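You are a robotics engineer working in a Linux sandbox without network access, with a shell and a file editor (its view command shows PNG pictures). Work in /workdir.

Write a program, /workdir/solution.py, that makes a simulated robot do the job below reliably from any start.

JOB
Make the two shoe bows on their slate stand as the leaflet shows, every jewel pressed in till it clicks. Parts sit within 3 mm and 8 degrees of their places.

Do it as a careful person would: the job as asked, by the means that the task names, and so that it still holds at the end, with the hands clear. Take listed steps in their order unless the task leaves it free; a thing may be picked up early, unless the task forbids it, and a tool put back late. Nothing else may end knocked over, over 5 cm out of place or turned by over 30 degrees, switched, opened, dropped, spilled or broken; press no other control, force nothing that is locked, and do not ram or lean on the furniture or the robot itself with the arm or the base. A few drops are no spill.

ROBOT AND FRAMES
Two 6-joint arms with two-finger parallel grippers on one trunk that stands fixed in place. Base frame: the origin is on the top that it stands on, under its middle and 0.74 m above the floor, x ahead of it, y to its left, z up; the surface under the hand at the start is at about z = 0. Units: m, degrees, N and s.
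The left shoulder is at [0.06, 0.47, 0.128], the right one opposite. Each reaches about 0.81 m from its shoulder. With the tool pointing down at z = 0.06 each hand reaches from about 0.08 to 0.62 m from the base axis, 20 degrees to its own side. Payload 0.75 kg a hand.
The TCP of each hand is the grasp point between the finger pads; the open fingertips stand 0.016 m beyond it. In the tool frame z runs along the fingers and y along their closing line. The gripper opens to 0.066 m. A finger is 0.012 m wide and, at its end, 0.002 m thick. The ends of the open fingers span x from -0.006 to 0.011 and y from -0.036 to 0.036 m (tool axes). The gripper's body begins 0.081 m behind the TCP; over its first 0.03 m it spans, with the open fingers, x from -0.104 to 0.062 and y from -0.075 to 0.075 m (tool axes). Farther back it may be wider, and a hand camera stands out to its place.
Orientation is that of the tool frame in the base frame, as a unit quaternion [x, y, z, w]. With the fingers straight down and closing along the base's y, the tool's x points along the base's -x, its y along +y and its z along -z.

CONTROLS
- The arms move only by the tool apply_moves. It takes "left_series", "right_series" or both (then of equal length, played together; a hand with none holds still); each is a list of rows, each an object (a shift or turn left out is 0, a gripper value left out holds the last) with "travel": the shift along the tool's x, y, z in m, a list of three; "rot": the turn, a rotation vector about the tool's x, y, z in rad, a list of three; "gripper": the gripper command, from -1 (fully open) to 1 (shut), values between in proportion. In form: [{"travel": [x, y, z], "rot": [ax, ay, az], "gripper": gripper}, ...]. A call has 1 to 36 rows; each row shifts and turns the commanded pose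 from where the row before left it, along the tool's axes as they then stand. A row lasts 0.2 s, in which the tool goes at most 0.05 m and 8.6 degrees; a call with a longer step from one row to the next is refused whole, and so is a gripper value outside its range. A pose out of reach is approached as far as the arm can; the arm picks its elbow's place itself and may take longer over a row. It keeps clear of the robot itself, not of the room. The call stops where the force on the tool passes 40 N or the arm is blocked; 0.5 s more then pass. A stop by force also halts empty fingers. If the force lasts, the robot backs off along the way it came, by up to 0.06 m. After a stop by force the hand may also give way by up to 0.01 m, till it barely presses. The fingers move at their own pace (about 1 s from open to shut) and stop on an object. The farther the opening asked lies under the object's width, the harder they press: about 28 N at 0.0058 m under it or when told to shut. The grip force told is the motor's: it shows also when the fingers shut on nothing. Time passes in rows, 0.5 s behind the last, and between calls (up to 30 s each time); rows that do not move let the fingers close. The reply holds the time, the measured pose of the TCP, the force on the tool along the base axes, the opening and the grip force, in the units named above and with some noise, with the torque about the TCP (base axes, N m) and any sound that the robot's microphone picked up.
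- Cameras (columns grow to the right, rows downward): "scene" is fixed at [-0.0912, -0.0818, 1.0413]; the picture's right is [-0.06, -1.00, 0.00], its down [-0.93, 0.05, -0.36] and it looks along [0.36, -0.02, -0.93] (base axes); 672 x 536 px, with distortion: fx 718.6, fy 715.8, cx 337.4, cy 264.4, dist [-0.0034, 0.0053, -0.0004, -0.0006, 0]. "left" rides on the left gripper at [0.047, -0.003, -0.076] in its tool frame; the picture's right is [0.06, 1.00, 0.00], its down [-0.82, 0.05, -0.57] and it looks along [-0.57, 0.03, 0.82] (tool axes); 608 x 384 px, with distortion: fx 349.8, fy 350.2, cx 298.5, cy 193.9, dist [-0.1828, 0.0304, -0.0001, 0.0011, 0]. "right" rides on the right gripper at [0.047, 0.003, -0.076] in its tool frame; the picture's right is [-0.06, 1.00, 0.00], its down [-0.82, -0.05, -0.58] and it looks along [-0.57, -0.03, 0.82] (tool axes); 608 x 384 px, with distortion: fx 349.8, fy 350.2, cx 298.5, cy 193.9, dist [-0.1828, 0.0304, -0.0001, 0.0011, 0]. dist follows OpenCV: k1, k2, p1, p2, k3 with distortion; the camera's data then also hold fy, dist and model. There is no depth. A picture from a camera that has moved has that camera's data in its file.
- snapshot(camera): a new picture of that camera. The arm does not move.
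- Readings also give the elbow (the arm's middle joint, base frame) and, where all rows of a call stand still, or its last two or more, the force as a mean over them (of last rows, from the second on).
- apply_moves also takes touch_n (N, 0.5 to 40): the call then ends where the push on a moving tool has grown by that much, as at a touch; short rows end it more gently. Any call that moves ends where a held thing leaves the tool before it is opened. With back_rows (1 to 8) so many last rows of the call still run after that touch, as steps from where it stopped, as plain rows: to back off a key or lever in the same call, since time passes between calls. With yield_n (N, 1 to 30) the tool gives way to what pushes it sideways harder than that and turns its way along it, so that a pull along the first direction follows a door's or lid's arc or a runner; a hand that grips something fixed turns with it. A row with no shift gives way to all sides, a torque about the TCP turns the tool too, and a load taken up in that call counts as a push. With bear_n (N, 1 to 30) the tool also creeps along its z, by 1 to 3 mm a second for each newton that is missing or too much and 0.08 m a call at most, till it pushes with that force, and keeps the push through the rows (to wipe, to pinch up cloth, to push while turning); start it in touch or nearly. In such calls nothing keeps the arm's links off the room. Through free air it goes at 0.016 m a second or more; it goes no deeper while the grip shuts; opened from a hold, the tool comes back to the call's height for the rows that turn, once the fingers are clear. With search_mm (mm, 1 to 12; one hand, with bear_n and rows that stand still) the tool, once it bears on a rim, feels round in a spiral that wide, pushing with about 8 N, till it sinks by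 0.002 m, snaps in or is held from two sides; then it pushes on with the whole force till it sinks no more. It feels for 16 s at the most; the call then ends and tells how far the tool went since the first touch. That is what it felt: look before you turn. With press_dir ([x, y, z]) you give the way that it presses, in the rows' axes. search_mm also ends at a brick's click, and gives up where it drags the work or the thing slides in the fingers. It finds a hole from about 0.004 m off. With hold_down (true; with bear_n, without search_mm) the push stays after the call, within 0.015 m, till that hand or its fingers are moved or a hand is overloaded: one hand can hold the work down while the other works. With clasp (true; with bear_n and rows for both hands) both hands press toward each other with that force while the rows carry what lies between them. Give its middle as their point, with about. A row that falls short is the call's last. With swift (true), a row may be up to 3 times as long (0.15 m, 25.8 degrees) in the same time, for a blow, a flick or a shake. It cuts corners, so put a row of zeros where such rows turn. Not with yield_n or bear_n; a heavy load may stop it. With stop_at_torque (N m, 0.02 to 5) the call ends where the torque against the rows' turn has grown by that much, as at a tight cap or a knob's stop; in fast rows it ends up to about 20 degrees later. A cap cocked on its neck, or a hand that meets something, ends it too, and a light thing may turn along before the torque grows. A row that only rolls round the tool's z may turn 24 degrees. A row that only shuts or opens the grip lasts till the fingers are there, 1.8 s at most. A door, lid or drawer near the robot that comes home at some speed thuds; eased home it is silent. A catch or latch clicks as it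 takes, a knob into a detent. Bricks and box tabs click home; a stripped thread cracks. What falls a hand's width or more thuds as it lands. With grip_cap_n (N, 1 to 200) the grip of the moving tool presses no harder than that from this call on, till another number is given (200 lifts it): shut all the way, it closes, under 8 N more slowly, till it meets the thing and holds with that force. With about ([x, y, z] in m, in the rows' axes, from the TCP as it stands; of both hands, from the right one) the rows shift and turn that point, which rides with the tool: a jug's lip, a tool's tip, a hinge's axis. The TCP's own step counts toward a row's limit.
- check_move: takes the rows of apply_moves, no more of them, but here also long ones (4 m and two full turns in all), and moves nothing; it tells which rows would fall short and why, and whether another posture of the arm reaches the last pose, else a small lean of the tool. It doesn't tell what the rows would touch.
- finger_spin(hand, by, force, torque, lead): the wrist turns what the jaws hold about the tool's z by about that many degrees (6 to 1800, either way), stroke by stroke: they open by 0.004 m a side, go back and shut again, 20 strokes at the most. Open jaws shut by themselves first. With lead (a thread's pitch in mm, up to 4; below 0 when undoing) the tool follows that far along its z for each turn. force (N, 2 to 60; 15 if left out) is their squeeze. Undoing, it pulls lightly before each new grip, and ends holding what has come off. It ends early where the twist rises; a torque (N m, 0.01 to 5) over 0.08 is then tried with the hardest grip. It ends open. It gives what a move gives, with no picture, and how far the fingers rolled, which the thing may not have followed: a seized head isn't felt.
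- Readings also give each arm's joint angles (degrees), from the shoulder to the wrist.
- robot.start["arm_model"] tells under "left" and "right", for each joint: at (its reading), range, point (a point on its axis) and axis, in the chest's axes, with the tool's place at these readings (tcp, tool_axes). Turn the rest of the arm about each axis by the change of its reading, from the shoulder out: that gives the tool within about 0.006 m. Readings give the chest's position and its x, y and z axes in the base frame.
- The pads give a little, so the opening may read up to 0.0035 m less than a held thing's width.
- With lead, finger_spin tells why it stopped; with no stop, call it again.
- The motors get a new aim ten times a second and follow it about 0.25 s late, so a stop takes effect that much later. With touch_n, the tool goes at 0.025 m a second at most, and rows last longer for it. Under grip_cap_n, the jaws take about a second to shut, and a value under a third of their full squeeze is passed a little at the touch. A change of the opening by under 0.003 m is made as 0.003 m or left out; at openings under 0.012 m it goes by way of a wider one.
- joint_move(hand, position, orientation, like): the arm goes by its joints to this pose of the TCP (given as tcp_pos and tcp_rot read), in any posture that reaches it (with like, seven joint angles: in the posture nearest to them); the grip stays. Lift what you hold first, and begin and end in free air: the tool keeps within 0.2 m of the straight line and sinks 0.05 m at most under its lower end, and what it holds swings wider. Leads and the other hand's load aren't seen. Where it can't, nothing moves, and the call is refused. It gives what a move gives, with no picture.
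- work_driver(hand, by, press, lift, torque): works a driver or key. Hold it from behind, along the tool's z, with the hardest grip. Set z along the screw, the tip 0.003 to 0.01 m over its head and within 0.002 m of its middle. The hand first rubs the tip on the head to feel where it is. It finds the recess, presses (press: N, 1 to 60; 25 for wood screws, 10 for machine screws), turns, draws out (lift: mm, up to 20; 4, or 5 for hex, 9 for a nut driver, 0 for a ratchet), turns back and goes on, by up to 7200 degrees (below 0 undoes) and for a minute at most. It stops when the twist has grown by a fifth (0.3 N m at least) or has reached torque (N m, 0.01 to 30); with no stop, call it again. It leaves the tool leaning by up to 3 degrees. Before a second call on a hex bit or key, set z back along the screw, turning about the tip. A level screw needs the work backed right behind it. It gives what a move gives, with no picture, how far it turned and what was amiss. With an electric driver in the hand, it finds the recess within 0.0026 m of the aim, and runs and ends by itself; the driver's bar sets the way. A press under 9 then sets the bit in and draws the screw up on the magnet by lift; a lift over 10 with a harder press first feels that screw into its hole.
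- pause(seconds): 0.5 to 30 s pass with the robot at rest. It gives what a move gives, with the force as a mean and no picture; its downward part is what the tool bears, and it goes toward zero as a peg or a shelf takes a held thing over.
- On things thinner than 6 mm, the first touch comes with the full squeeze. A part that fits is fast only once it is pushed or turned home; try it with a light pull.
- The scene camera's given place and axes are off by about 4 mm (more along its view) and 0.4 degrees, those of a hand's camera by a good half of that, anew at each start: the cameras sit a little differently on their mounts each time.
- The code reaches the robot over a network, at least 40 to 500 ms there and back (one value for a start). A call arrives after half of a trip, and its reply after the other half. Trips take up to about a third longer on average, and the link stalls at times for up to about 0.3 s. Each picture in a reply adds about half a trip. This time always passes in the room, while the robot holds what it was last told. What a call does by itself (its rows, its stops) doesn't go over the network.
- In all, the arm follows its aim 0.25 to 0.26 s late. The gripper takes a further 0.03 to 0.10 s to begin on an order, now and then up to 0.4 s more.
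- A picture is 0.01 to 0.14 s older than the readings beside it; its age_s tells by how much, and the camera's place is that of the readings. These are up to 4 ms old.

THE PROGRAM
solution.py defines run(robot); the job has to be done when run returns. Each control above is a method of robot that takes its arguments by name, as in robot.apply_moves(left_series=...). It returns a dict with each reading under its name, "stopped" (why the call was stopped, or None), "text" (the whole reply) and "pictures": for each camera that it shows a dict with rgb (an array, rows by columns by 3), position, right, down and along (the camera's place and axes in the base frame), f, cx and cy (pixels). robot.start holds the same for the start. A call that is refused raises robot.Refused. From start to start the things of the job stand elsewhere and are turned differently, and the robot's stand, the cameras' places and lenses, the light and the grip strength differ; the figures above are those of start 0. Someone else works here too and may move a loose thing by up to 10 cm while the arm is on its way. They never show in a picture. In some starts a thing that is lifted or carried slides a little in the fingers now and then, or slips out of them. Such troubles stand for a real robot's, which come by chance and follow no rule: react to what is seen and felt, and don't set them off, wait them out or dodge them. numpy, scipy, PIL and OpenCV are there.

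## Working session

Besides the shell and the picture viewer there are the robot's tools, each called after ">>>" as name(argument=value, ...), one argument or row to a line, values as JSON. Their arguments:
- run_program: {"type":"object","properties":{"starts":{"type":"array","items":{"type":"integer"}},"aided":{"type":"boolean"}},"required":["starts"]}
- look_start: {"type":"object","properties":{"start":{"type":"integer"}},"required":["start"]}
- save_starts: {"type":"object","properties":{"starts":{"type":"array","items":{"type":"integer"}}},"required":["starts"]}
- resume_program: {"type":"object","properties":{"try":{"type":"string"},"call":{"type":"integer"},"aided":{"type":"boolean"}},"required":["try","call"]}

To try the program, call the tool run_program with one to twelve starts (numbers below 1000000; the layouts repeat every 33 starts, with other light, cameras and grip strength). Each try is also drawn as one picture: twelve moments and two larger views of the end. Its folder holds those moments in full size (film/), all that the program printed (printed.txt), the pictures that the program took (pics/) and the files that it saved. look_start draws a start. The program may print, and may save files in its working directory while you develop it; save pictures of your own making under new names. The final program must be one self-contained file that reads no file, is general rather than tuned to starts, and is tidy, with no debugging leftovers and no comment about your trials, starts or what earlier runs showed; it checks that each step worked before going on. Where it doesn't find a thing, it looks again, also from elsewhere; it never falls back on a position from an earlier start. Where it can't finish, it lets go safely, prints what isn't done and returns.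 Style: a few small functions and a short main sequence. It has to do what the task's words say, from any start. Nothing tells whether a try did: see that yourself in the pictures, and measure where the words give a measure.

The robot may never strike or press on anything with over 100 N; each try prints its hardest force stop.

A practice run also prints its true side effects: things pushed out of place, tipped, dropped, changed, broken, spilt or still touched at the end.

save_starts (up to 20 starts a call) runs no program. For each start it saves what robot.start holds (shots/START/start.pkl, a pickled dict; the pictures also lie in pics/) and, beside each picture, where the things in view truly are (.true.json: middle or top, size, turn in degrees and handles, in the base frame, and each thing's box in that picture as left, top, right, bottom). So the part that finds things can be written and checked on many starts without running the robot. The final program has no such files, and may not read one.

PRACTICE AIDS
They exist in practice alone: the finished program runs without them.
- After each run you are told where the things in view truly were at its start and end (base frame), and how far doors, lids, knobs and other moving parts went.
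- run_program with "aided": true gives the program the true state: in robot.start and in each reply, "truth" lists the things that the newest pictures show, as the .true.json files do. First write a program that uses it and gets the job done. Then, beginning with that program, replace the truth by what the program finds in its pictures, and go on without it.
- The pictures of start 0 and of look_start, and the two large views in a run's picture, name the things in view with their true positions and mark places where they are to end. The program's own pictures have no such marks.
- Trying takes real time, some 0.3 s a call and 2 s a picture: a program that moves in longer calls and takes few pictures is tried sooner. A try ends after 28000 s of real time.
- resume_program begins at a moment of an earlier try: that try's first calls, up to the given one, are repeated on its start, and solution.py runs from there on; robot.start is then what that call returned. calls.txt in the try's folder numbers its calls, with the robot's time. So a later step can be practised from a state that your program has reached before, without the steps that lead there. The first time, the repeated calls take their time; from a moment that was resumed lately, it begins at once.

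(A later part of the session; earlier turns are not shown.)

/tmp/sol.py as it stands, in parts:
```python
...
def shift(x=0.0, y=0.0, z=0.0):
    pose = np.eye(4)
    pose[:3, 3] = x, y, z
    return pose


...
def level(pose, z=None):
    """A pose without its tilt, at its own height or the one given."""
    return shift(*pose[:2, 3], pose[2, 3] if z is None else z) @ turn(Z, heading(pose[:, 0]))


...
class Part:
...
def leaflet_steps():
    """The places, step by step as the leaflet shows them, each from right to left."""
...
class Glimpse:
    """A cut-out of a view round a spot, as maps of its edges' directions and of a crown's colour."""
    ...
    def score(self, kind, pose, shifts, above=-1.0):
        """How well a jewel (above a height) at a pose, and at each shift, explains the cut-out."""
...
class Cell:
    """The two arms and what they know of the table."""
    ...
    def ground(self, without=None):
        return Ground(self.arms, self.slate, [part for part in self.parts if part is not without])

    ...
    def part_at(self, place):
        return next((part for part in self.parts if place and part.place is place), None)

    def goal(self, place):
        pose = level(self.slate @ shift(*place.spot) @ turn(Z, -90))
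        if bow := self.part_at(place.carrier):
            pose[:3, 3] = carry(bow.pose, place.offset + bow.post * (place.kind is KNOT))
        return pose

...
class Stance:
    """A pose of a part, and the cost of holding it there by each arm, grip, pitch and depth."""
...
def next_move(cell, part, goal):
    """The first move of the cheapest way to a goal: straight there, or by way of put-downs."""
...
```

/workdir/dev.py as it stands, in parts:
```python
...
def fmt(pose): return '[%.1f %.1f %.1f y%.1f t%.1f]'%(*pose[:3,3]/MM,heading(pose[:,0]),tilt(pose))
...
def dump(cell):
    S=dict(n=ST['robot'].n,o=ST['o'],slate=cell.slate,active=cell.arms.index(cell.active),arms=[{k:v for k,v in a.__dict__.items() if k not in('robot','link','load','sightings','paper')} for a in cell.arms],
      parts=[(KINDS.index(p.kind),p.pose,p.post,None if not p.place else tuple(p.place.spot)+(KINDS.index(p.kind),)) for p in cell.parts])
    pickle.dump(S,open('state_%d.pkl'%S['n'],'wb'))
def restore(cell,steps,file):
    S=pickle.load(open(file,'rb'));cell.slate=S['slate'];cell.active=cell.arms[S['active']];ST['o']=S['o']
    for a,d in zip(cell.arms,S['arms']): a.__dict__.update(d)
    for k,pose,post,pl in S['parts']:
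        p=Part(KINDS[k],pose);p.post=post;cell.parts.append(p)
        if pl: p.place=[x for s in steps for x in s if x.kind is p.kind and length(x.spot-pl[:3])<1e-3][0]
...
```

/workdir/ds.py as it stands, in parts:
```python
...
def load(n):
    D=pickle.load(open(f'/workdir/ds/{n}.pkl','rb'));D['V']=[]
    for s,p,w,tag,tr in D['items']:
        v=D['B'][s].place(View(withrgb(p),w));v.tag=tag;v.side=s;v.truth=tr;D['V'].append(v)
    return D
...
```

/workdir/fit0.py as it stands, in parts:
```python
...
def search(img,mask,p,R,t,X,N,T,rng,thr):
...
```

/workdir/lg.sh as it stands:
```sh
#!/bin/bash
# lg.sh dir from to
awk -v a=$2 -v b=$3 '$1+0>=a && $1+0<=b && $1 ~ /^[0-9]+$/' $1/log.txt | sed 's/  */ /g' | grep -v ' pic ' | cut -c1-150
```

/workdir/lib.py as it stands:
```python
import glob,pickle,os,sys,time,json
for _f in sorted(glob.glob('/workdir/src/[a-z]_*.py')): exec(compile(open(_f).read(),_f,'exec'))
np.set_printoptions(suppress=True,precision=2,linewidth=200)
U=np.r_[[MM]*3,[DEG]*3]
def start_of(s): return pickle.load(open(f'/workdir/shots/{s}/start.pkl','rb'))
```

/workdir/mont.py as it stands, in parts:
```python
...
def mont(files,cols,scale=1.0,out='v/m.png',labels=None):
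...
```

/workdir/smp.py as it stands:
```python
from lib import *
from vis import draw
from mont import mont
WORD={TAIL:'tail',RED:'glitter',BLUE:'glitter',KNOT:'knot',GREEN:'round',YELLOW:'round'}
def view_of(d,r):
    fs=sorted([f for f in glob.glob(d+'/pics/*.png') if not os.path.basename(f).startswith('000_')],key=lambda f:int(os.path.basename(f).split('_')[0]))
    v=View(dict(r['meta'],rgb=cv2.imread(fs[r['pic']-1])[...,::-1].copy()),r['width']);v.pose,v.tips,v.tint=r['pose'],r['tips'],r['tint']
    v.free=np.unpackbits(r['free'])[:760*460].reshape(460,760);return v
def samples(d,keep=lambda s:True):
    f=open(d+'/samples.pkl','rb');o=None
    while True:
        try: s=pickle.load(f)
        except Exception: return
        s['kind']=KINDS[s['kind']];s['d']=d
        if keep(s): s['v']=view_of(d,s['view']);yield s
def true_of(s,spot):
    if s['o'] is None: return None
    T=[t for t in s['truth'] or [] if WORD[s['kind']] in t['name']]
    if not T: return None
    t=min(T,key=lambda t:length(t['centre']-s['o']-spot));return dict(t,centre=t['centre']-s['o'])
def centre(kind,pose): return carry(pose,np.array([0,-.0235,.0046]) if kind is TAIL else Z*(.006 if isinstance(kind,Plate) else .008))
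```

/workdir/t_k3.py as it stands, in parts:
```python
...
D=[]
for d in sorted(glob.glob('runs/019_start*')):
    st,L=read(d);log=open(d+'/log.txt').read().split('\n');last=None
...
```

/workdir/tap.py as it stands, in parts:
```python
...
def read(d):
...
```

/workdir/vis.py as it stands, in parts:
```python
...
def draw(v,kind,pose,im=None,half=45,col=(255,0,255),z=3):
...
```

View /workdir/runs/019_start0/film/11_463s.png

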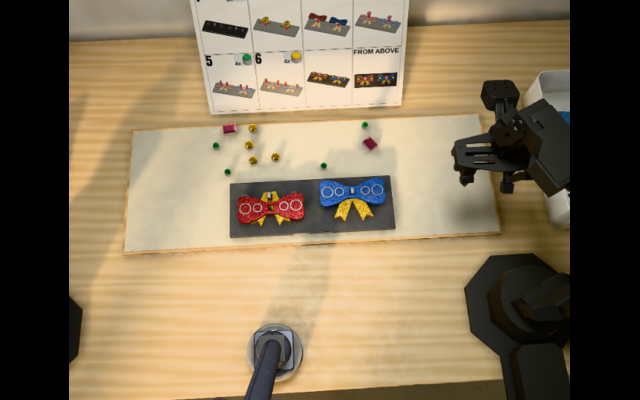

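```bash
cd /workdir; cat vis.py mont.py; cat > t_nm.py <<'P'
"""t_nm.py dir state kindindex: why does the planner fail?"""
import os,sys
d=os.path.abspath(sys.argv[1]);os.makedirs('/tmp/scratch',exist_ok=True);os.chdir('/tmp/scratch');sys.path.insert(0,'/workdir')
from dev import *
import tap
class R: pass
r=R();r.start=pickle.load(open(d+'/tap.pkl','rb'));r.n=0;r.last=None;ST['robot']=r
cell=Cell(r);steps=leaflet_steps();restore(cell,steps,d+'/state_%s.pkl'%sys.argv[2])
for p in cell.parts:
    if p.place: continue
    pl=[x for s in steps for x in s if x.kind is p.kind and not cell.part_at(x)][0]
    if len(sys.argv)>3 and p.kind is not KINDS[int(sys.argv[3])]: continue
    g=cell.ground(without=p);s=Stance(cell.arms,p.kind,p.pose,g,55,2*MM)
    print(p.kind.name,fmt(p.pose),'start cost %.1f'%s.cost.min(),end=' ')
    try: m=lib.next_move(cell,p,cell.goal(pl));print(m.arm.side,m.final,fmt(m.end))
    except Trouble as e: print(e)
P
python3 t_nm.py runs/019_start0 165 1;python3 t_nm.py runs/019_start1 42 0; python3 t_nm.py runs/019_start10 98 0; ./lg.sh runs/019_start10 98 106
```

```text
from lib import *
def draw(v,kind,pose,im=None,half=45,col=(255,0,255),z=3):
    c=v.project(carry(pose,kind.middle))
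    if isinstance(kind,Jewel):
        eye=unit(carry(inverse(pose),v.pose[:3,3])-kind.middle);a,b=(s@eye>0 for s in kind.sides);P=kind.points[(a!=b)|(kind.sharp&a)]
    else: P=np.vstack([o[1] for o in kind.outline(carry(inverse(pose),v.pose[:3,3]),v)])
    M=np.array([[z,0,(half-c[0])*z],[0,z,(half-c[1])*z]],float)
    im=cv2.warpAffine(v.rgb[...,::-1],M,(int(2*half*z),int(2*half*z)),flags=cv2.INTER_CUBIC)
    for p in v.project(carry(pose,P)): cv2.circle(im,tuple(np.int32((M[:,:2]@p+M[:,2]).clip(-99,9999)*4)),4,col,-1,cv2.LINE_AA,2)
    return im
import sys,cv2,numpy as np
def mont(files,cols,scale=1.0,out='v/m.png',labels=None):
    ims=[cv2.imread(f) if isinstance(f,str) else f for f in files]
    ims=[cv2.resize(i,None,fx=scale,fy=scale,interpolation=cv2.INTER_AREA if scale<1 else cv2.INTER_CUBIC) for i in ims]
    h=max(i.shape[0] for i in ims);w=max(i.shape[1] for i in ims)
    rows=(len(ims)+cols-1)//cols
    M=np.zeros((rows*h,cols*w,3),np.uint8)
    for k,i in enumerate(ims):
        r,c=divmod(k,cols);M[r*h:r*h+i.shape[0],c*w:c*w+i.shape[1]]=i
        lab=labels[k] if labels else (files[k].split('/')[-1] if isinstance(files[k],str) else str(k))
        cv2.putText(M,lab,(c*w+3,r*h+14),0,0.45,(255,0,255),1)
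    cv2.imwrite(out,M)
if __name__=='__main__':
    mont(sys.argv[4:],int(sys.argv[2]),float(sys.argv[3]),sys.argv[1])
red bow [-7.6 80.9 33.1 y91.8 t1.2] start cost inf no way is seen to bring the red bow to its place
tail [-42.0 -310.3 10.1 y89.2 t0.5] start cost 1.0 right True [17.5 -83.0 22.0 y-90.0 t0.0]
tail [-119.7 303.1 2.1 y87.2 t1.5] start cost inf no way is seen to bring the tail to its place
 98 SLATE [-0.0 -0.4 0.0 y-0.0 t0.0]
 98 tipped? [214. 20. 12.] 1.00 knot jewel [220.0 12.6 17.6 y93.8 t127.5] T[226 14 14] y-90 t121
105 tipped? [225.5 13.67 13.33] 1.55 knot jewel [219.0 13.8 17.7 y91.3 t120.3] T[226 14 14] y-90 t121
105 STOCK 16s missing ['tail'] 
105 TROUBLE no way is seen to bring the tail to its place
106 grip 66.0 -> 66.0 [188.02 32.93 41.49] F [-2.3 -2.6 0.9]Traceback (most recent call last):
  File "/workdir/t_nm.py", line 8, in <module>
    cell=Cell(r);steps=leaflet_steps();restore(cell,steps,d+'/state_%s.pkl'%sys.argv[2])
                                       ~~~~~~~^^^^^^^^^^^^^^^^^^^^^^^^^^^^^^^^^^^^^^^^^^
  File "/workdir/dev.py", line 72, in restore
    S=pickle.load(open(file,'rb'));cell.slate=S['slate'];cell.active=cell.arms[S['active']];ST['o']=S['o']
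                  ~~~~^^^^^^^^^^^
FileNotFoundError: [Errno 2] No such file or directory: '/workdir/runs/019_start10/state_98.pkl'
```

```bash
cd /workdir; ls runs | tr '\n' ' '; echo; grep -h "" /dev/null; for f in runs/*/log.txt; do grep -H -E "TROUBLE" $f | grep -E "left the tool|no longer|does not show in" | cut -c6-130 | sed 's/  */ /g'; done; ./lg.sh runs/019_start10 222 233;  ./lg.sh runs/019_start1 290 300
```

```text
002_start1 004_start0 005_start0 006_start0 006_start1 006_start6 007_start0 007_start1 008_start0 009_start0 009_start6 010_start0 011_start0 012_start5 012_start9 013_start14 013_start22 013_start3 014_start10 014_start15 014_start18 014_start20 014_start23 014_start26 014_start27 014_start28 014_start4 014_start6 014_start7 014_start8 015_start0 015_start1 015_start9 016_start0 016_start1 016_start2 017_start0 017_start1 017_start5 017_start9 018_start9 019_start0 019_start1 019_start10 019_start13 019_start2 019_start3 019_start4 019_start5 
015_start0/log.txt:193 TROUBLE the right arm was stopped: stopped in row 5 (right hand): the held thing left the tool; the co
015_start9/log.txt:117 TROUBLE the tail is no longer where it was seen
017_start0/log.txt:103 TROUBLE the right arm stopped in row 10 (right hand): the held thing left the tool; the commanded pose
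017_start0/log.txt:270 TROUBLE the knot jewel does not show in the fingers
017_start0/log.txt:409 TROUBLE the green jewel does not show in the fingers
017_start0/log.txt:493 TROUBLE the green jewel does not show in the fingers
017_start5/log.txt:274 TROUBLE the green jewel does not show in the fingers
017_start5/log.txt:486 TROUBLE the green jewel does not show in the fingers
017_start5/log.txt:567 TROUBLE the green jewel does not show in the fingers
017_start9/log.txt:135 TROUBLE the red bow is no longer where it was seen
017_start9/log.txt:491 TROUBLE the yellow jewel does not show in the fingers
019_start0/log.txt: 93 TROUBLE the right arm stopped in row 5 (right hand): the held thing left the tool; the commanded pose 
019_start1/log.txt:299 TROUBLE the left arm stopped in row 3 (left hand): the held thing left the tool; the commanded pose is
019_start10/log.txt: 59 TROUBLE the right arm stopped in row 4 (right hand): the held thing left the tool; the commanded pose
019_start10/log.txt:231 TROUBLE the right arm stopped in row 5 (right hand): the held thing left the tool; the commanded pose
222 lift: moved [-0.24 1.23 32.68]
222 MOVE blue bow [-160.0 149.8 0.0 y30.0 t0.0] right final [19.1 -83.5 31.1 y90.1 t0.0] lean 0 -> 0 grip [0. 0. 4.] 0.1s
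224 swoop [ 1.86 -0.38 -2.1 -0.36 -0.41 0.26] el45
225 follow blue bow True sh0.84/182 d [ 0.22 1.1 -0.75 0.29 -0.58 -0.2 ] [-159.8 150.9 -0.7 y29.8 t0.6] T[-160 151 6] y-150 t0
226 grip 46.0 -> 45.8 [-156.99 149.33 25.88] F [0.5 1.1 1. ]
227 swoop [ 0.7 1.02 1.23 -0.15 0.05 -0.02] el46
228 sink 15.2 [-159.23 151.21 4.08] F [-0.1 -0.7 1.1]
229 grip 0.0 -> 27.4 [-158.39 150.59 1.97] F [-0.6 -1.9 3.7]
230 lift: moved [-0.03 -1.03 9.62]
230 picked; tips in part [1.1 0. 2.7]
231 TROUBLE the right arm stopped in row 5 (right hand): the held thing left the tool; the commanded pose is now the measured one
232 grip 30.0 -> 30.0 [-85.38 57.04 52.76] F [-1.2 -1.1 -0.6]
233 lift: moved [ 0.11 0.46 36.39]
291 tipped? [ 86.33 168.83 27.86] 1.03 knot jewel [86.5 168.5 33.7 y113.4 t180.0] T[183 172 18] y-88 t0
291 STOCK 43s missing [] 
291 MOVE knot jewel [183.3 171.3 10.0 y93.0 t0.0] left final [18.0 82.6 40.0 y-90.0 t0.0] lean 0 -> 0 grip [0. 0. 5.] 0.1s
292 swoop [ 7.07 0.65 -8.97 -0.29 -0.94 -1.86] el53
293 follow knot jewel True sc1.55 d [0.33 0.17 0. 0. 0. 0. ] [183.7 171.5 10.0 y-87.0 t0.0] T[183 172 18] y-88 t0
294 grip 44.0 -> 44.4 [187.01 168.48 26.6 ] F [-1.1 0.4 0.7]
295 swoop [-2.66 -2.81 -3.21 0.06 0.16 -0.23] el54
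296 swoop [-1.28 -0.32 0.27 0.05 0.15 -0.1 ] el54
297 sink 14.3 [183.07 171.07 21.96] F [-3.4 3.3 14.3]
298 grip 0.0 -> 25.5 [183.16 170.07 22.22] F [-3.9 4.7 9.7]
299 TROUBLE the left arm stopped in row 3 (left hand): the held thing left the tool; the commanded pose is now the measured one
300 grip 30.0 -> 30.1 [182.71 170.91 28.98] F [-2.2 1.4 -0.7]
```

```bash
cd /workdir; python3 t_k3.py | head -24; sed -n 90,96p runs/019_start0/calls.txt | cut -c1-200; sed -n 54,61p runs/019_start10/calls.txt | cut -c1-200; sed -n 226,233p runs/019_start10/calls.txt | cut -c1-200
```

```text
60 K [ 23.28 325.02 246.03  19.53  91.41   1.59] rms dq [0.08 0.55 0.69 0.23 0.53 0.2 ]
('10', 'left') 4 [248.68 262.24  77.89]
('10', 'right') 6 [417.9  305.91 112.31]
('13', 'right') 10 [367.07 284.47 101.62]
('t2', 'right') 9 [402.3  201.6  135.19]
('t3', 'left') 2 [316.48 258.6   87.5 ]
('t3', 'right') 9 [298.5  231.24  79.36]
('t4', 'left') 2 [443.56 293.9  138.83]
('t4', 'right') 8 [345.06 203.22  88.87]
('t5', 'left') 1 [201.52 199.67  21.81]
('t5', 'right') 9 [381.29 260.26  93.81]
10 l [-66.  58.  38.   4.  79.   9.] dW [ 3.1 -5.5  9. ] F [ 2.4 -3.7 14.9]
t4 r [ 66.  53.  47.  -0.  69. -13.] dW [3.3 5.3 7.1] F [ 3.   5.7 15. ]
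t3 r [ 63.  46.  58.  -3.  75. -24.] dW [2.5 4.7 8.1] F [ 2.1  5.  15.1]
t4 l [-66.  46.  60.   9.  69. -69.] dW [ 1.8 -5.4  8.3] F [ 1.9 -3.9 14.2]
t3 r [ 62.  42.  66.  -3.  72. -55.] dW [0.1 1.4 6.6] F [ 1.8  3.1 14.6]
10 l [-62.  41.  68.   4.  70.  58.] dW [ 2.2 -2.7  2.8] F [ 2.1 -4.  13.9]
13 r [ 60.  38.  74.  -1.  68. -28.] dW [1. 2. 7.] F [ 1.3  4.2 15.1]
t2 r [57. 34. 79. -2. 67. 53.] dW [1.2 2.4 7. ] F [ 1.   2.2 13.9]
t4 r [ 57.  31.  84.  -2.  64. -66.] dW [1.  2.1 6.8] F [ 1.   3.4 15.6]
13 r [ 56.  29.  87.  -1.  62. -31.] dW [-2.3  0.   1.1] F [-1.   0.3  8.7]
t4 r [ 55.  28.  88.  -2.  62. -38.] dW [0.5 1.6 2.4] F [-0.9  1.2 14.4]
10 r [56. 26. 93.  0. 51. -3.] dW [ 3.4  5.3 10.2] F [ 3.1  4.1 16.2]
10 r [52. 25. 94. -1. 61. 53.] dW [1.5 2.2 5.9] F [ 0.7  1.4 15.3]
90 144.6 s apply_moves
91 146.0 s apply_moves
92 150.9 s apply_moves
93 152.6 s apply_moves
94 153.9 s apply_moves
95 155.2 s apply_moves
96 159.1 s apply_moves
54 94.1 s apply_moves
55 95.3 s apply_moves
56 96.4 s apply_moves
57 101.2 s apply_moves
58 101.3 s snapshot
59 102.4 s apply_moves
60 103.6 s apply_moves
61 104.8 s apply_moves
226 391.8 s apply_moves
227 394.2 s apply_moves
228 395.6 s apply_moves
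229 396.7 s apply_moves
230 397.9 s apply_moves
231 399.9 s apply_moves
232 401.1 s apply_moves
233 402.3 s apply_moves
```

```bash
cd /workdir; cat > t_cb.py <<'P'
from smp import *
import re
def variant(part,view,above):
    slides = np.array(list(product(np.arange(-4.5, 4.6, 0.15), np.arange(-1, 1.1, 0.2), [0])))
    axes = level(view.tips)
    glimpse, shifts = Glimpse(view, part.middle, part.kind, 0.3 * MM), slides @ axes[:3, :3].T * MM
    scores = glimpse.score(part.kind, part.pose, shifts, above) / max(0.5, glimpse.shown)
    scores -= slides ** 2 @ (0.015, 0.3, 0)
    return slides[scores.argmax()],scores.max()
if not os.path.exists('/tmp/cb.pkl'):
    D=[]
    for d in sorted(glob.glob('runs/019_start*')):
        B={int(l.split()[0]):np.array(re.search(r'\[(.*?)\]',l)[1].split(),float) for l in open(d+'/log.txt') if 'BIAS' in l}
        for s in samples(d,lambda s:s['tag']=='crown' and s['n'] in B):
            base=variant(Part(s['kind'],s['guess']),s['v'],9.9*MM)[0]
            D.append((d,s['n'],KINDS.index(s['kind']),s['guess'],s['view'],B[s['n']][:2]-base[:2]))
    pickle.dump(D,open('/tmp/cb.pkl','wb'))
D=pickle.load(open('/tmp/cb.pkl','rb'));V=[view_of(x[0],x[4]) for x in D]
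for above in (9.9*MM,4*MM,-1):
  for k in (3,4,5):
    R=np.array([np.r_[(r:=variant(Part(KINDS[k],x[3]),v,above))[0][:2]+x[5],r[1]] for x,v in zip(D,V) if x[2]==k])
    print(above,KINDS[k].name,len(R),'mean',R.mean(0),'sd',R.std(0),'min',R.min(0),'max',R.max(0))
if len(sys.argv)>1:
    ims=[]
    for x,v in zip(D,V):
        if x[2]==int(sys.argv[1]) and len(ims)<8:
            k=KINDS[x[2]];pose=shift(*level(v.tips)[:3,:2]@-x[5]*MM)@x[3];ims.append(draw(v,k,pose,half=75,z=2.6))
    mont(ims,4,1)
P
python3 t_cb.py 3
```

```text
0.0099 knot jewel 12 mean [-1.21 -0.26  1.13] sd [0.32 0.32 0.19] min [-1.77 -0.74  0.55] max [-0.73  0.25  1.32]
0.0099 green jewel 23 mean [-0.57 -0.29  1.2 ] sd [0.43 0.47 0.19] min [-1.33 -1.26  0.77] max [0.42 0.36 1.57]
0.0099 yellow jewel 24 mean [-0.71  0.    1.09] sd [0.63 0.21 0.12] min [-1.82 -0.55  0.78] max [0.68 0.26 1.35]
0.004 knot jewel 12 mean [-1.17 -0.25  1.14] sd [0.31 0.31 0.19] min [-1.77 -0.74  0.56] max [-0.73  0.25  1.33]
0.004 green jewel 23 mean [-0.57 -0.29  1.17] sd [0.43 0.47 0.19] min [-1.33 -1.26  0.74] max [0.42 0.36 1.54]
0.004 yellow jewel 24 mean [-0.71  0.    1.07] sd [0.63 0.21 0.12] min [-1.82 -0.55  0.77] max [0.68 0.26 1.33]
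-1 knot jewel 12 mean [-0.87 -0.26  1.22] sd [0.35 0.28 0.18] min [-1.62 -0.74  0.67] max [-0.28  0.25  1.42]
-1 green jewel 23 mean [-0.37 -0.3   1.3 ] sd [0.32 0.48 0.24] min [-1.04 -1.26  0.82] max [0.38 0.36 1.78]
-1 yellow jewel 24 mean [-0.34  0.04  1.19] sd [0.53 0.19 0.15] min [-1.13 -0.35  0.79] max [0.75 0.41 1.49]
```

View /workdir/v/m.png

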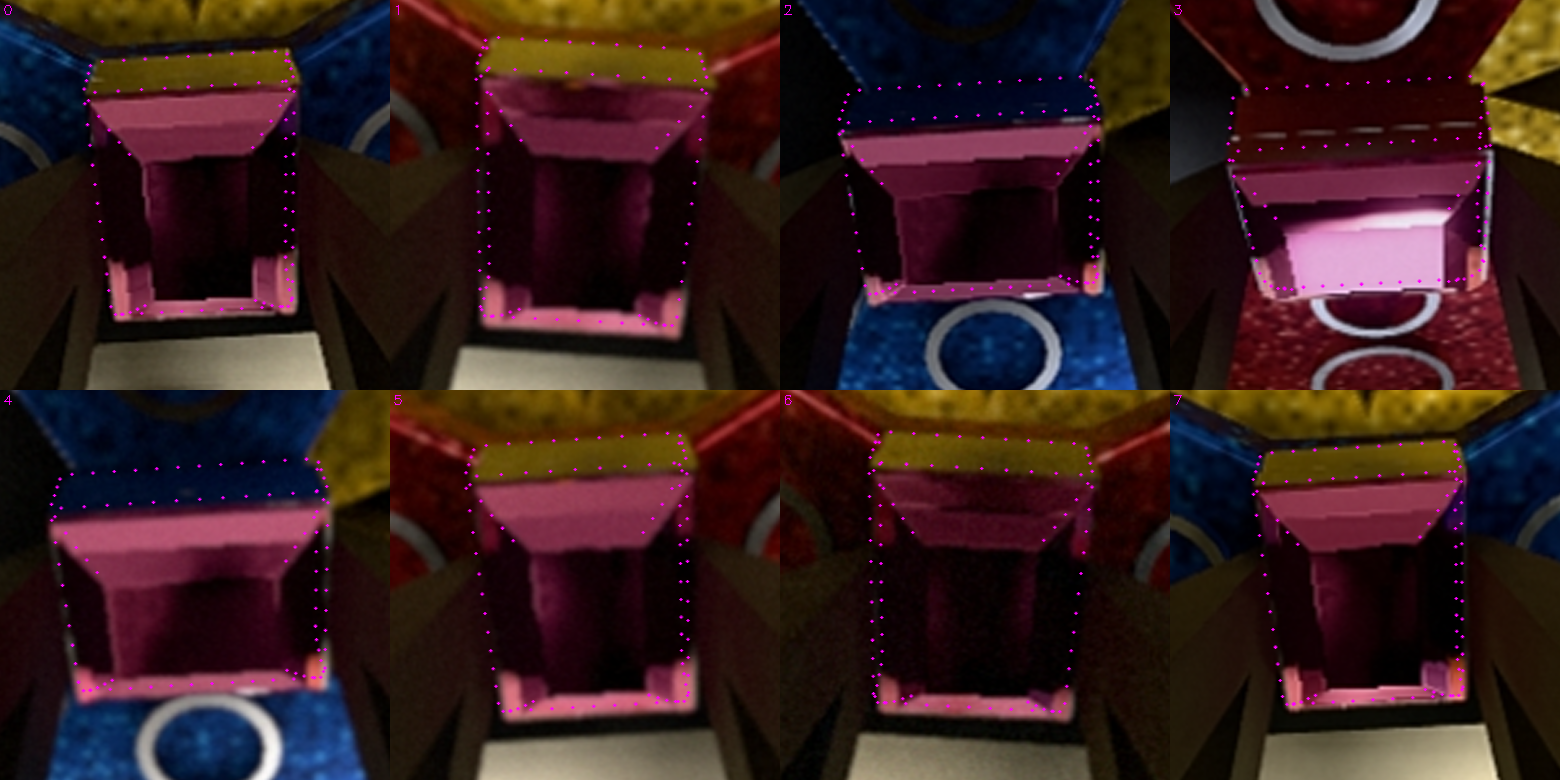

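```bash
cd /workdir; python3 - <<'P'
from tap import *
import collections
st,L=read('runs/019_start10')
prev=None
for j,(n,k,r) in enumerate(L,1):
    if not isinstance(r,dict): continue
    if r.get('heard'): print(j,n,r['heard'])
    T=[t for t in (r.get('truth') or []) if 'round' in t['name'] and abs(t['centre'][1]+0.022)<0.004 and t['centre'][2]>0.04 and abs(t['centre'][0]-.3)<.004]
    if T and j>440:
        c=(T[0]['centre'],T[0]['tilt'])
        if c!=prev: print('   ',j,c);prev=c
print([ (k,type(v).__name__) for k,v in [r for n,k,r in L if n=='snapshot'][0].items()])
H=collections.Counter()
for d in glob.glob('runs/01[5-9]*'):
    for n,k,r in read(d)[1]:
        if isinstance(r,dict) and r.get('heard'): H[n,str(r['heard'])[:90]]+=1
import re
G=collections.Counter()
for (n,h),c in H.items(): G[n,re.sub(r'[\d.]+','#',h)]+=c
print(G)
P
./lg.sh runs/019_start4 488 524 | cut -c1-120
```

```text
346 apply_moves snap
413 apply_moves snap
441 apply_moves snap
    462 ([0.301, -0.023, 0.055], 0)
    464 ([0.301, -0.023, 0.051], 0)
    465 ([0.301, -0.023, 0.05], 0)
    466 ([0.301, -0.023, 0.049], 0)
    467 ([0.301, -0.022, 0.049], 0)
    468 ([0.301, -0.023, 0.049], 1)
470 apply_moves snap
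    470 ([0.301, -0.023, 0.048], 1)
    472 ([0.301, -0.023, 0.048], 0)
498 apply_moves snap
530 apply_moves snap
564 apply_moves snap
598 apply_moves snap
623 apply_moves pop
    623 ([0.302, -0.023, 0.049], 0)
    628 ([0.301, -0.022, 0.049], 0)
634 apply_moves snap
    653 ([0.301, -0.022, 0.05], 0)
    655 ([0.301, -0.023, 0.049], 0)
    658 ([0.3, -0.022, 0.049], 0)
    661 ([0.3, -0.022, 0.05], 0)
663 apply_moves snap
    666 ([0.3, -0.022, 0.049], 0)
[('stopped', 'NoneType'), ('text', 'str'), ('taken', 'str'), ('truth', 'list'), ('pictures', 'dict')]
Counter({('apply_moves', 'snap'): 78, ('apply_moves', 'pop'): 1})
490 follow red bow True sh0.75/68 d [-0.33 0.45 0.96 0.35 0.37 -1.04] [18.1 83.2 32.0 y-84.2 t0.5] T[18 83 37] y-84 t0
490 ANGLE red bow 5.9 T[18 83 37] y-84 t0
490 MOVE yellow jewel [13.4 132.9 40.0 y-90.1 t0.0] left final [13.4 132.9 40.0 y-60.1 t0.0] lean 0 -> 0 grip [-0. 0. 6.
491 swoop [ 0.57 0.3 0.13 -0.15 -0.71 -0.33] el67
492 follow red bow True sh0.91/91 d [-0.52 -0.06 0.54 -0.11 0.09 -0.33] [17.9 83.1 31.5 y-84.5 t0.1] T[18 83 37] y-84 t0
492 place [13.3 132.7 40.0 y-90.0 t0.0] MISS 
493 grip 39.0 -> 38.6 [ 12.51 133.43 69.97] F [-0.7 1. 0.8]
494 swoop [-0.02 0.3 -0.19 0.15 0.06 -0.08] el67
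495 sink 13.8 [ 18.15 132.47 49.39] F [ 0.1 -0.6 2.3]
496 grip 0.0 -> 17.5 [ 17.29 132.26 48.59] F [ 1.4 -1. 7.5]
497 grip 35.0 -> 34.5 [ 17.37 131.92 48.58] F [ 1.1 -1. -0.5]
498 lift: moved [-0.43 1.13 29.42]
500 follow red bow True sh0.71/71 d [ 0.4 0.27 1.29 0.26 0.24 -2.74] [18.4 83.2 32.3 y-87.2 t0.3] T[19 83 37] y-87 t0
500 ANGLE red bow 2.8 T[19 83 37] y-87 t0
500 MOVE yellow jewel [16.4 133.2 40.0 y-90.0 t0.0] left final [16.4 133.2 40.0 y-60.0 t0.0] lean 0 -> 0 grip [-0. 0. 6.
501 swoop [ 0.63 -0.25 0.05 -0.27 0.03 0. ] el66
502 follow red bow True sh0.96/85 d [-0.13 -0.01 0.44 -0.07 -0.02 -0.38] [18.7 83.2 31.4 y-87.6 t0.1] T[19 83 37] y-87 t
502 place [16.7 133.1 40.0 y-90.0 t0.0] MISS 
503 grip 39.0 -> 38.4 [ 15.83 133.2 69.9 ] F [-0.4 0. 0.5]
504 swoop [ 0.02 -0.69 0.29 0.05 0.12 0.16] el66
505 sink 14.3 [ 18.74 132.01 48.76] F [ 0.9 -1.2 1.5]
506 grip 0.0 -> 17.5 [ 17.9 131.85 46.8 ] F [0.3 1.3 2.8]
507 grip 35.0 -> 34.5 [ 18.47 132.6 46.41] F [-0.5 -1.4 0.9]
508 lift: moved [-0. 0. 31.31]
510 follow red bow True sh0.73/67 d [-0.42 0.12 1.19 0.44 0.32 -0.08] [18.3 83.2 32.2 y-87.7 t0.5] T[18 83 37] y-88 t0
510 ANGLE red bow 2.3 T[18 83 37] y-88 t0
510 MOVE yellow jewel [16.7 133.2 40.0 y-90.1 t0.0] left final [16.7 133.2 40.0 y-60.1 t0.0] lean 0 -> 0 grip [-0. 0. 6.
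511 swoop [ 0.05 0.57 -0.09 0.15 0.05 0.17] el66
512 follow red bow True sh0.92/83 d [-0.31 -0.01 0.79 -0.1 0.05 -0.37] [18.4 83.2 31.8 y-88.1 t0.1] T[18 83 37] y-88 t0
512 place [16.9 133.0 40.0 y-90.0 t0.0] MISS 
513 grip 39.0 -> 38.4 [ 16.85 133.74 70.31] F [ 0.2 -1.2 0.9]
514 swoop [ 0.55 -1.16 -0.22 0.03 -0.14 -0.19] el66
515 swoop [-0.59 1.25 0.2 0.09 -0.04 0.01] el67
516 swoop [ 0.23 0.38 -0.1 0.19 -0.1 -0.09] el67
517 sink 13.9 [ 18.3 132.98 50.19] F [ 0.6 -0.4 2.2]
518 sink 1.5 [ 18.2 132.88 48.38] F [0.5 0.1 2.5]
519 grip 0.0 -> 17.7 [ 18.3 133.03 46.86] F [ 1.8 -0.8 5.5]
520 grip 35.0 -> 34.5 [ 18.17 132.85 46.87] F [-0.1 -0.3 0.5]
521 lift: moved [-1.04 0.25 29.99]
522 grip 34.5 -> 34.5 [ 17.32 133.1 78.06] F [-0.2 -0.7 -3.2]
523 lift: moved [ 0.53 -1.1 46.55]
524 END real 1509s cpu 37s
```

```bash
cd /workdir; ./lg.sh runs/019_start10 603 666 | grep -v -E "follow|place" | cut -c1-135; python3 - <<'P'
from tap import *
st,L=read('runs/019_start10');print(L[622][2]['text'])
P
```

```text
603 grip 66.0 -> 66.0 [ 18.77 -33.71 78.6 ] F [ 0.7 0.8 -2.3]
603 DONE yellow jewel T[ 18 -33 48] y18 t0 T[ 18 -83 37] y-90 t0 slate [0. 0.] y-90
603 MOVE yellow jewel [169.7 159.5 10.0 y0.0 t0.0] left final [18.4 32.8 40.0 y-75.0 t0.0] lean 5 -> 5 grip [-0.09 0. 6.5 ] 0.4s
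605 swoop [-0.47 0.94 -2.32 0.23 -0. 0.21] el45
607 grip 35.0 -> 34.6 [169.25 160.08 37.4 ] F [ 0.5 -0.5 1.1]
608 swoop [-1.09 -0.63 -0.38 -0.08 0.01 0. ] el46
609 swoop [ 0.13 0.18 2.25 -0.34 -0.04 0.22] el46
610 swoop [-0.85 0.06 0.64 0.14 -0.26 -0.08] el46
611 sink 14.6 [168.93 159.14 17.72] F [ 0. -1.6 1.4]
612 grip 0.0 -> 17.5 [168.28 158.6 16.17] F [-1.5 1.9 3.8]
613 lift: moved [-1.38 0.93 8.57]
613 picked; tips in part [1.06 0. 6.17]
614 swoop [-0.32 -1.99 -2.79 0.28 0.5 -0.12] el33
615 swoop [ 2.12 1.87 0.29 0.02 -0.44 0.09] el35
616 crown True d [-1.35 -0. 0. ] [20.9 33.1 59.3 y-75.0 t0.4] T[21 35 67] y-179 t1
617 swoop [-1.68 -1.73 1.39 -0.16 0.02 0.13] el37
618 swoop [ 1.15 0.67 -1.95 0.17 -0.11 -0.07] el37
619 sink 1.1 [15.44 32.01 51.03] F [-0.1 0.1 1.7]
620 sink 1.5 [15.77 32.16 49.73] F [ 0.2 -1.4 2.6]
621 sink 1.5 [15.6 31.32 49.74] F [ 1.4 -2.1 8.9]
621 touch: moved [ 0.16 -0.79 -1.49] [ 1.4 -2.1 8.9]
621 REST dz -0.6
622 crown True d [0. 0. 0.] [15.9 30.7 43.1 y-75.1 t0.2] T[15 33 51] y-179 t1
623 swoop [ 0.72 1.14 0.55 -0.05 0.02 0.05] el37
624 swoop [-0.13 -0.75 0.63 -0.11 -0.07 -0.12] el36
625 crown True d [-0.15 -0. 0. ] [18.7 31.3 47.9 y-75.2 t0.1] T[19 33 56] y-179 t0
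626 swoop [-0.13 -0.27 0.42 0.05 -0.05 -0.02] el37
627 crown True d [ 0.15 -0. 0. ] [18.4 32.7 47.6 y-75.1 t0.1] T[18 35 56] y-178 t1
628 sink 5.6 [17.28 32.82 48.26] F [ 0.7 -1.9 2.1]
629 sink 1.5 [17.18 32.72 47.76] F [ 1.1 -2.1 3.4]
630 sink 1.5 [17.27 32.49 47.69] F [-0.7 1.8 5.9]
630 touch: moved [-0.96 -0.86 -6.68] [-0.7 1.8 5.9]
635 press 24 peak [ 5.6 -9.7 16.9] -> [17.18 32.49 46.6 ] [-2.4 5.6 3.6] snaps 1
635 snap_in True snaps 1 entered 3.1
636 crown True d [0. 0. 0.] [17.1 31.7 40.0 y-74.9 t0.4] T[17 34 48] y-178 t0
636 BIAS yellow jewel [-1.82 0.08 -0.04] T[17 34 48] y-178 t0 T[18 84 37] y89 t0 slate [0. 0.] y-90
637 grip 35.0 -> 34.5 [17.3 32.82 44.14] F [-0.7 0.4 0.8]
638 lift: moved [-0.33 0.26 30.11]
639 grip 66.0 -> 66.0 [17.62 32.91 75.34] F [ 4.1 -7.7 -0.1]
639 DONE yellow jewel T[17 34 48] y-178 t0 T[18 84 37] y89 t0 slate [0. 0.] y-90
639 MOVE yellow jewel [87.2 161.7 10.0 y0.0 t0.0] left final [15.4 133.5 40.0 y-120.0 t0.0] lean 0 -> 0 grip [-0. 0. 6.5] 0.5s
640 swoop [-1.6 1.18 0.74 0.09 -0.24 -0.06] el65
642 grip 35.0 -> 35.0 [ 84.94 162.37 42.09] F [0.3 0.1 1. ]
643 swoop [ 0.6 -0.7 -0.65 -0.19 0.24 -0.11] el65
644 sink 13.3 [ 87.32 160.65 19.15] F [ 0.9 -0.4 2.3]
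645 sink 1.4 [ 87.23 160.37 17.95] F [ 0.7 -0.1 1.6]
646 grip 0.0 -> 17.5 [ 87.02 160.14 17.47] F [-0.2 -0.5 5.5]
647 lift: moved [-1.4 1.24 8.21]
647 picked; tips in part [0.6 0. 7.47]
648 swoop [-0.53 -0.74 0.68 -0.18 0.06 0.17] el67
649 crown True d [-0.3 -0.2 0. ] [14.9 132.2 59.9 y-119.8 t0.1] T[ 15 134 68] y-17 t0
650 swoop [ 0.8 1.01 0.6 0.11 -0.23 -0.07] el69
651 sink 3.6 [ 15.5 135.74 51.39] F [ 0.2 -0.5 1.6]
652 sink 1.5 [ 15.21 135.95 50.39] F [0.3 0. 7.5]
653 sink 1.5 [ 15.35 135.73 50.39] F [-0.4 0.8 9.9]
653 touch: moved [ 0.12 -0.44 -4.69] [-0.4 0.8 9.9]
653 REST dz 0.1
654 crown True d [-0.3 -0.2 0. ] [15.7 135.7 43.3 y-120.1 t0.3] T[ 16 137 51] y-17 t0
655 swoop [ 0.42 -0.9 -0.67 0.22 -0.01 -0.12] el67
656 swoop [ 0.06 0.32 -0.53 0.09 0.18 -0.06] el67
657 crown True d [ 0. -0.2 0. ] [18.3 133.7 46.4 y-120.1 t0.1] T[ 19 135 54] y-17 t0
658 sink 4.4 [ 17.48 132.52 49.95] F [ 0.5 -0.9 1.8]
659 sink 1.5 [ 17.33 132.81 48.74] F [ 1.1 -1.9 7.8]
660 sink 1.5 [ 17.46 132.49 48.63] F [-0.1 -1.3 11.1]
660 touch: moved [-0.67 -1.29 -5.12] [-0.1 -1.3 11.1]
664 press 24 peak [ 2.1 -4. 13.9] -> [ 16.93 132.61 47.48] [0. 1. 4.5] snaps 1
664 snap_in True snaps 1 entered 2.9
665 crown True d [ 0. -0.2 0. ] [17.0 132.3 40.4 y-119.7 t0.8] T[ 17 134 48] y-17 t1
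665 BIAS yellow jewel [-0.99 -0.55 0.41] T[ 17 134 48] y-17 t1 T[17 84 37] y90 t0 slate [0. 0.] y-90
666 grip 35.0 -> 34.5 [ 16.24 133.84 45.28] F [-0.3 1.4 0.7]
time_s: 984.1
left_tcp_pos: [0.3032, -0.0517, 0.0709]
left_tcp_rot: [0.611, 0.79, 0.005, 0.056]
left_ft_force: [0.4, -0.6, 2.4]
left_wrist_torque: [0.12, -0.01, 0.02]
left_width: 0.0175
left_grasp_force: 31.4
left_joint angles: [66.2, 46.1, 0.0, 48.4, -3.6, 80.1, -8.8]
left_elbow: [0.164, 0.234, 0.2929]
right_tcp_pos: [0.2494, -0.3906, 0.2136]
right_tcp_rot: [0.013, 1.0, 0.003, -0.002]
right_ft_force: [0.8, 0.4, -0.6]
right_wrist_torque: [-0.05, 0.0, 0.05]
right_width: 0.066
right_grasp_force: 0.1
right_joint angles: [22.4, -29.2, 0.0, 120.2, 0.3, 89.0, 23.9]
right_elbow: [-0.027, -0.5058, 0.419]
left joints allow a turn about the tool's z of: [160.0, -180.0]
chest position: [-0.0002, -0.0001, 0.1281]
chest axes: [[1.0, 0.0, 0.0], [0.0, 1.0, 0.0], [0.0, 0.0, 1.0]]
heard: pop
```

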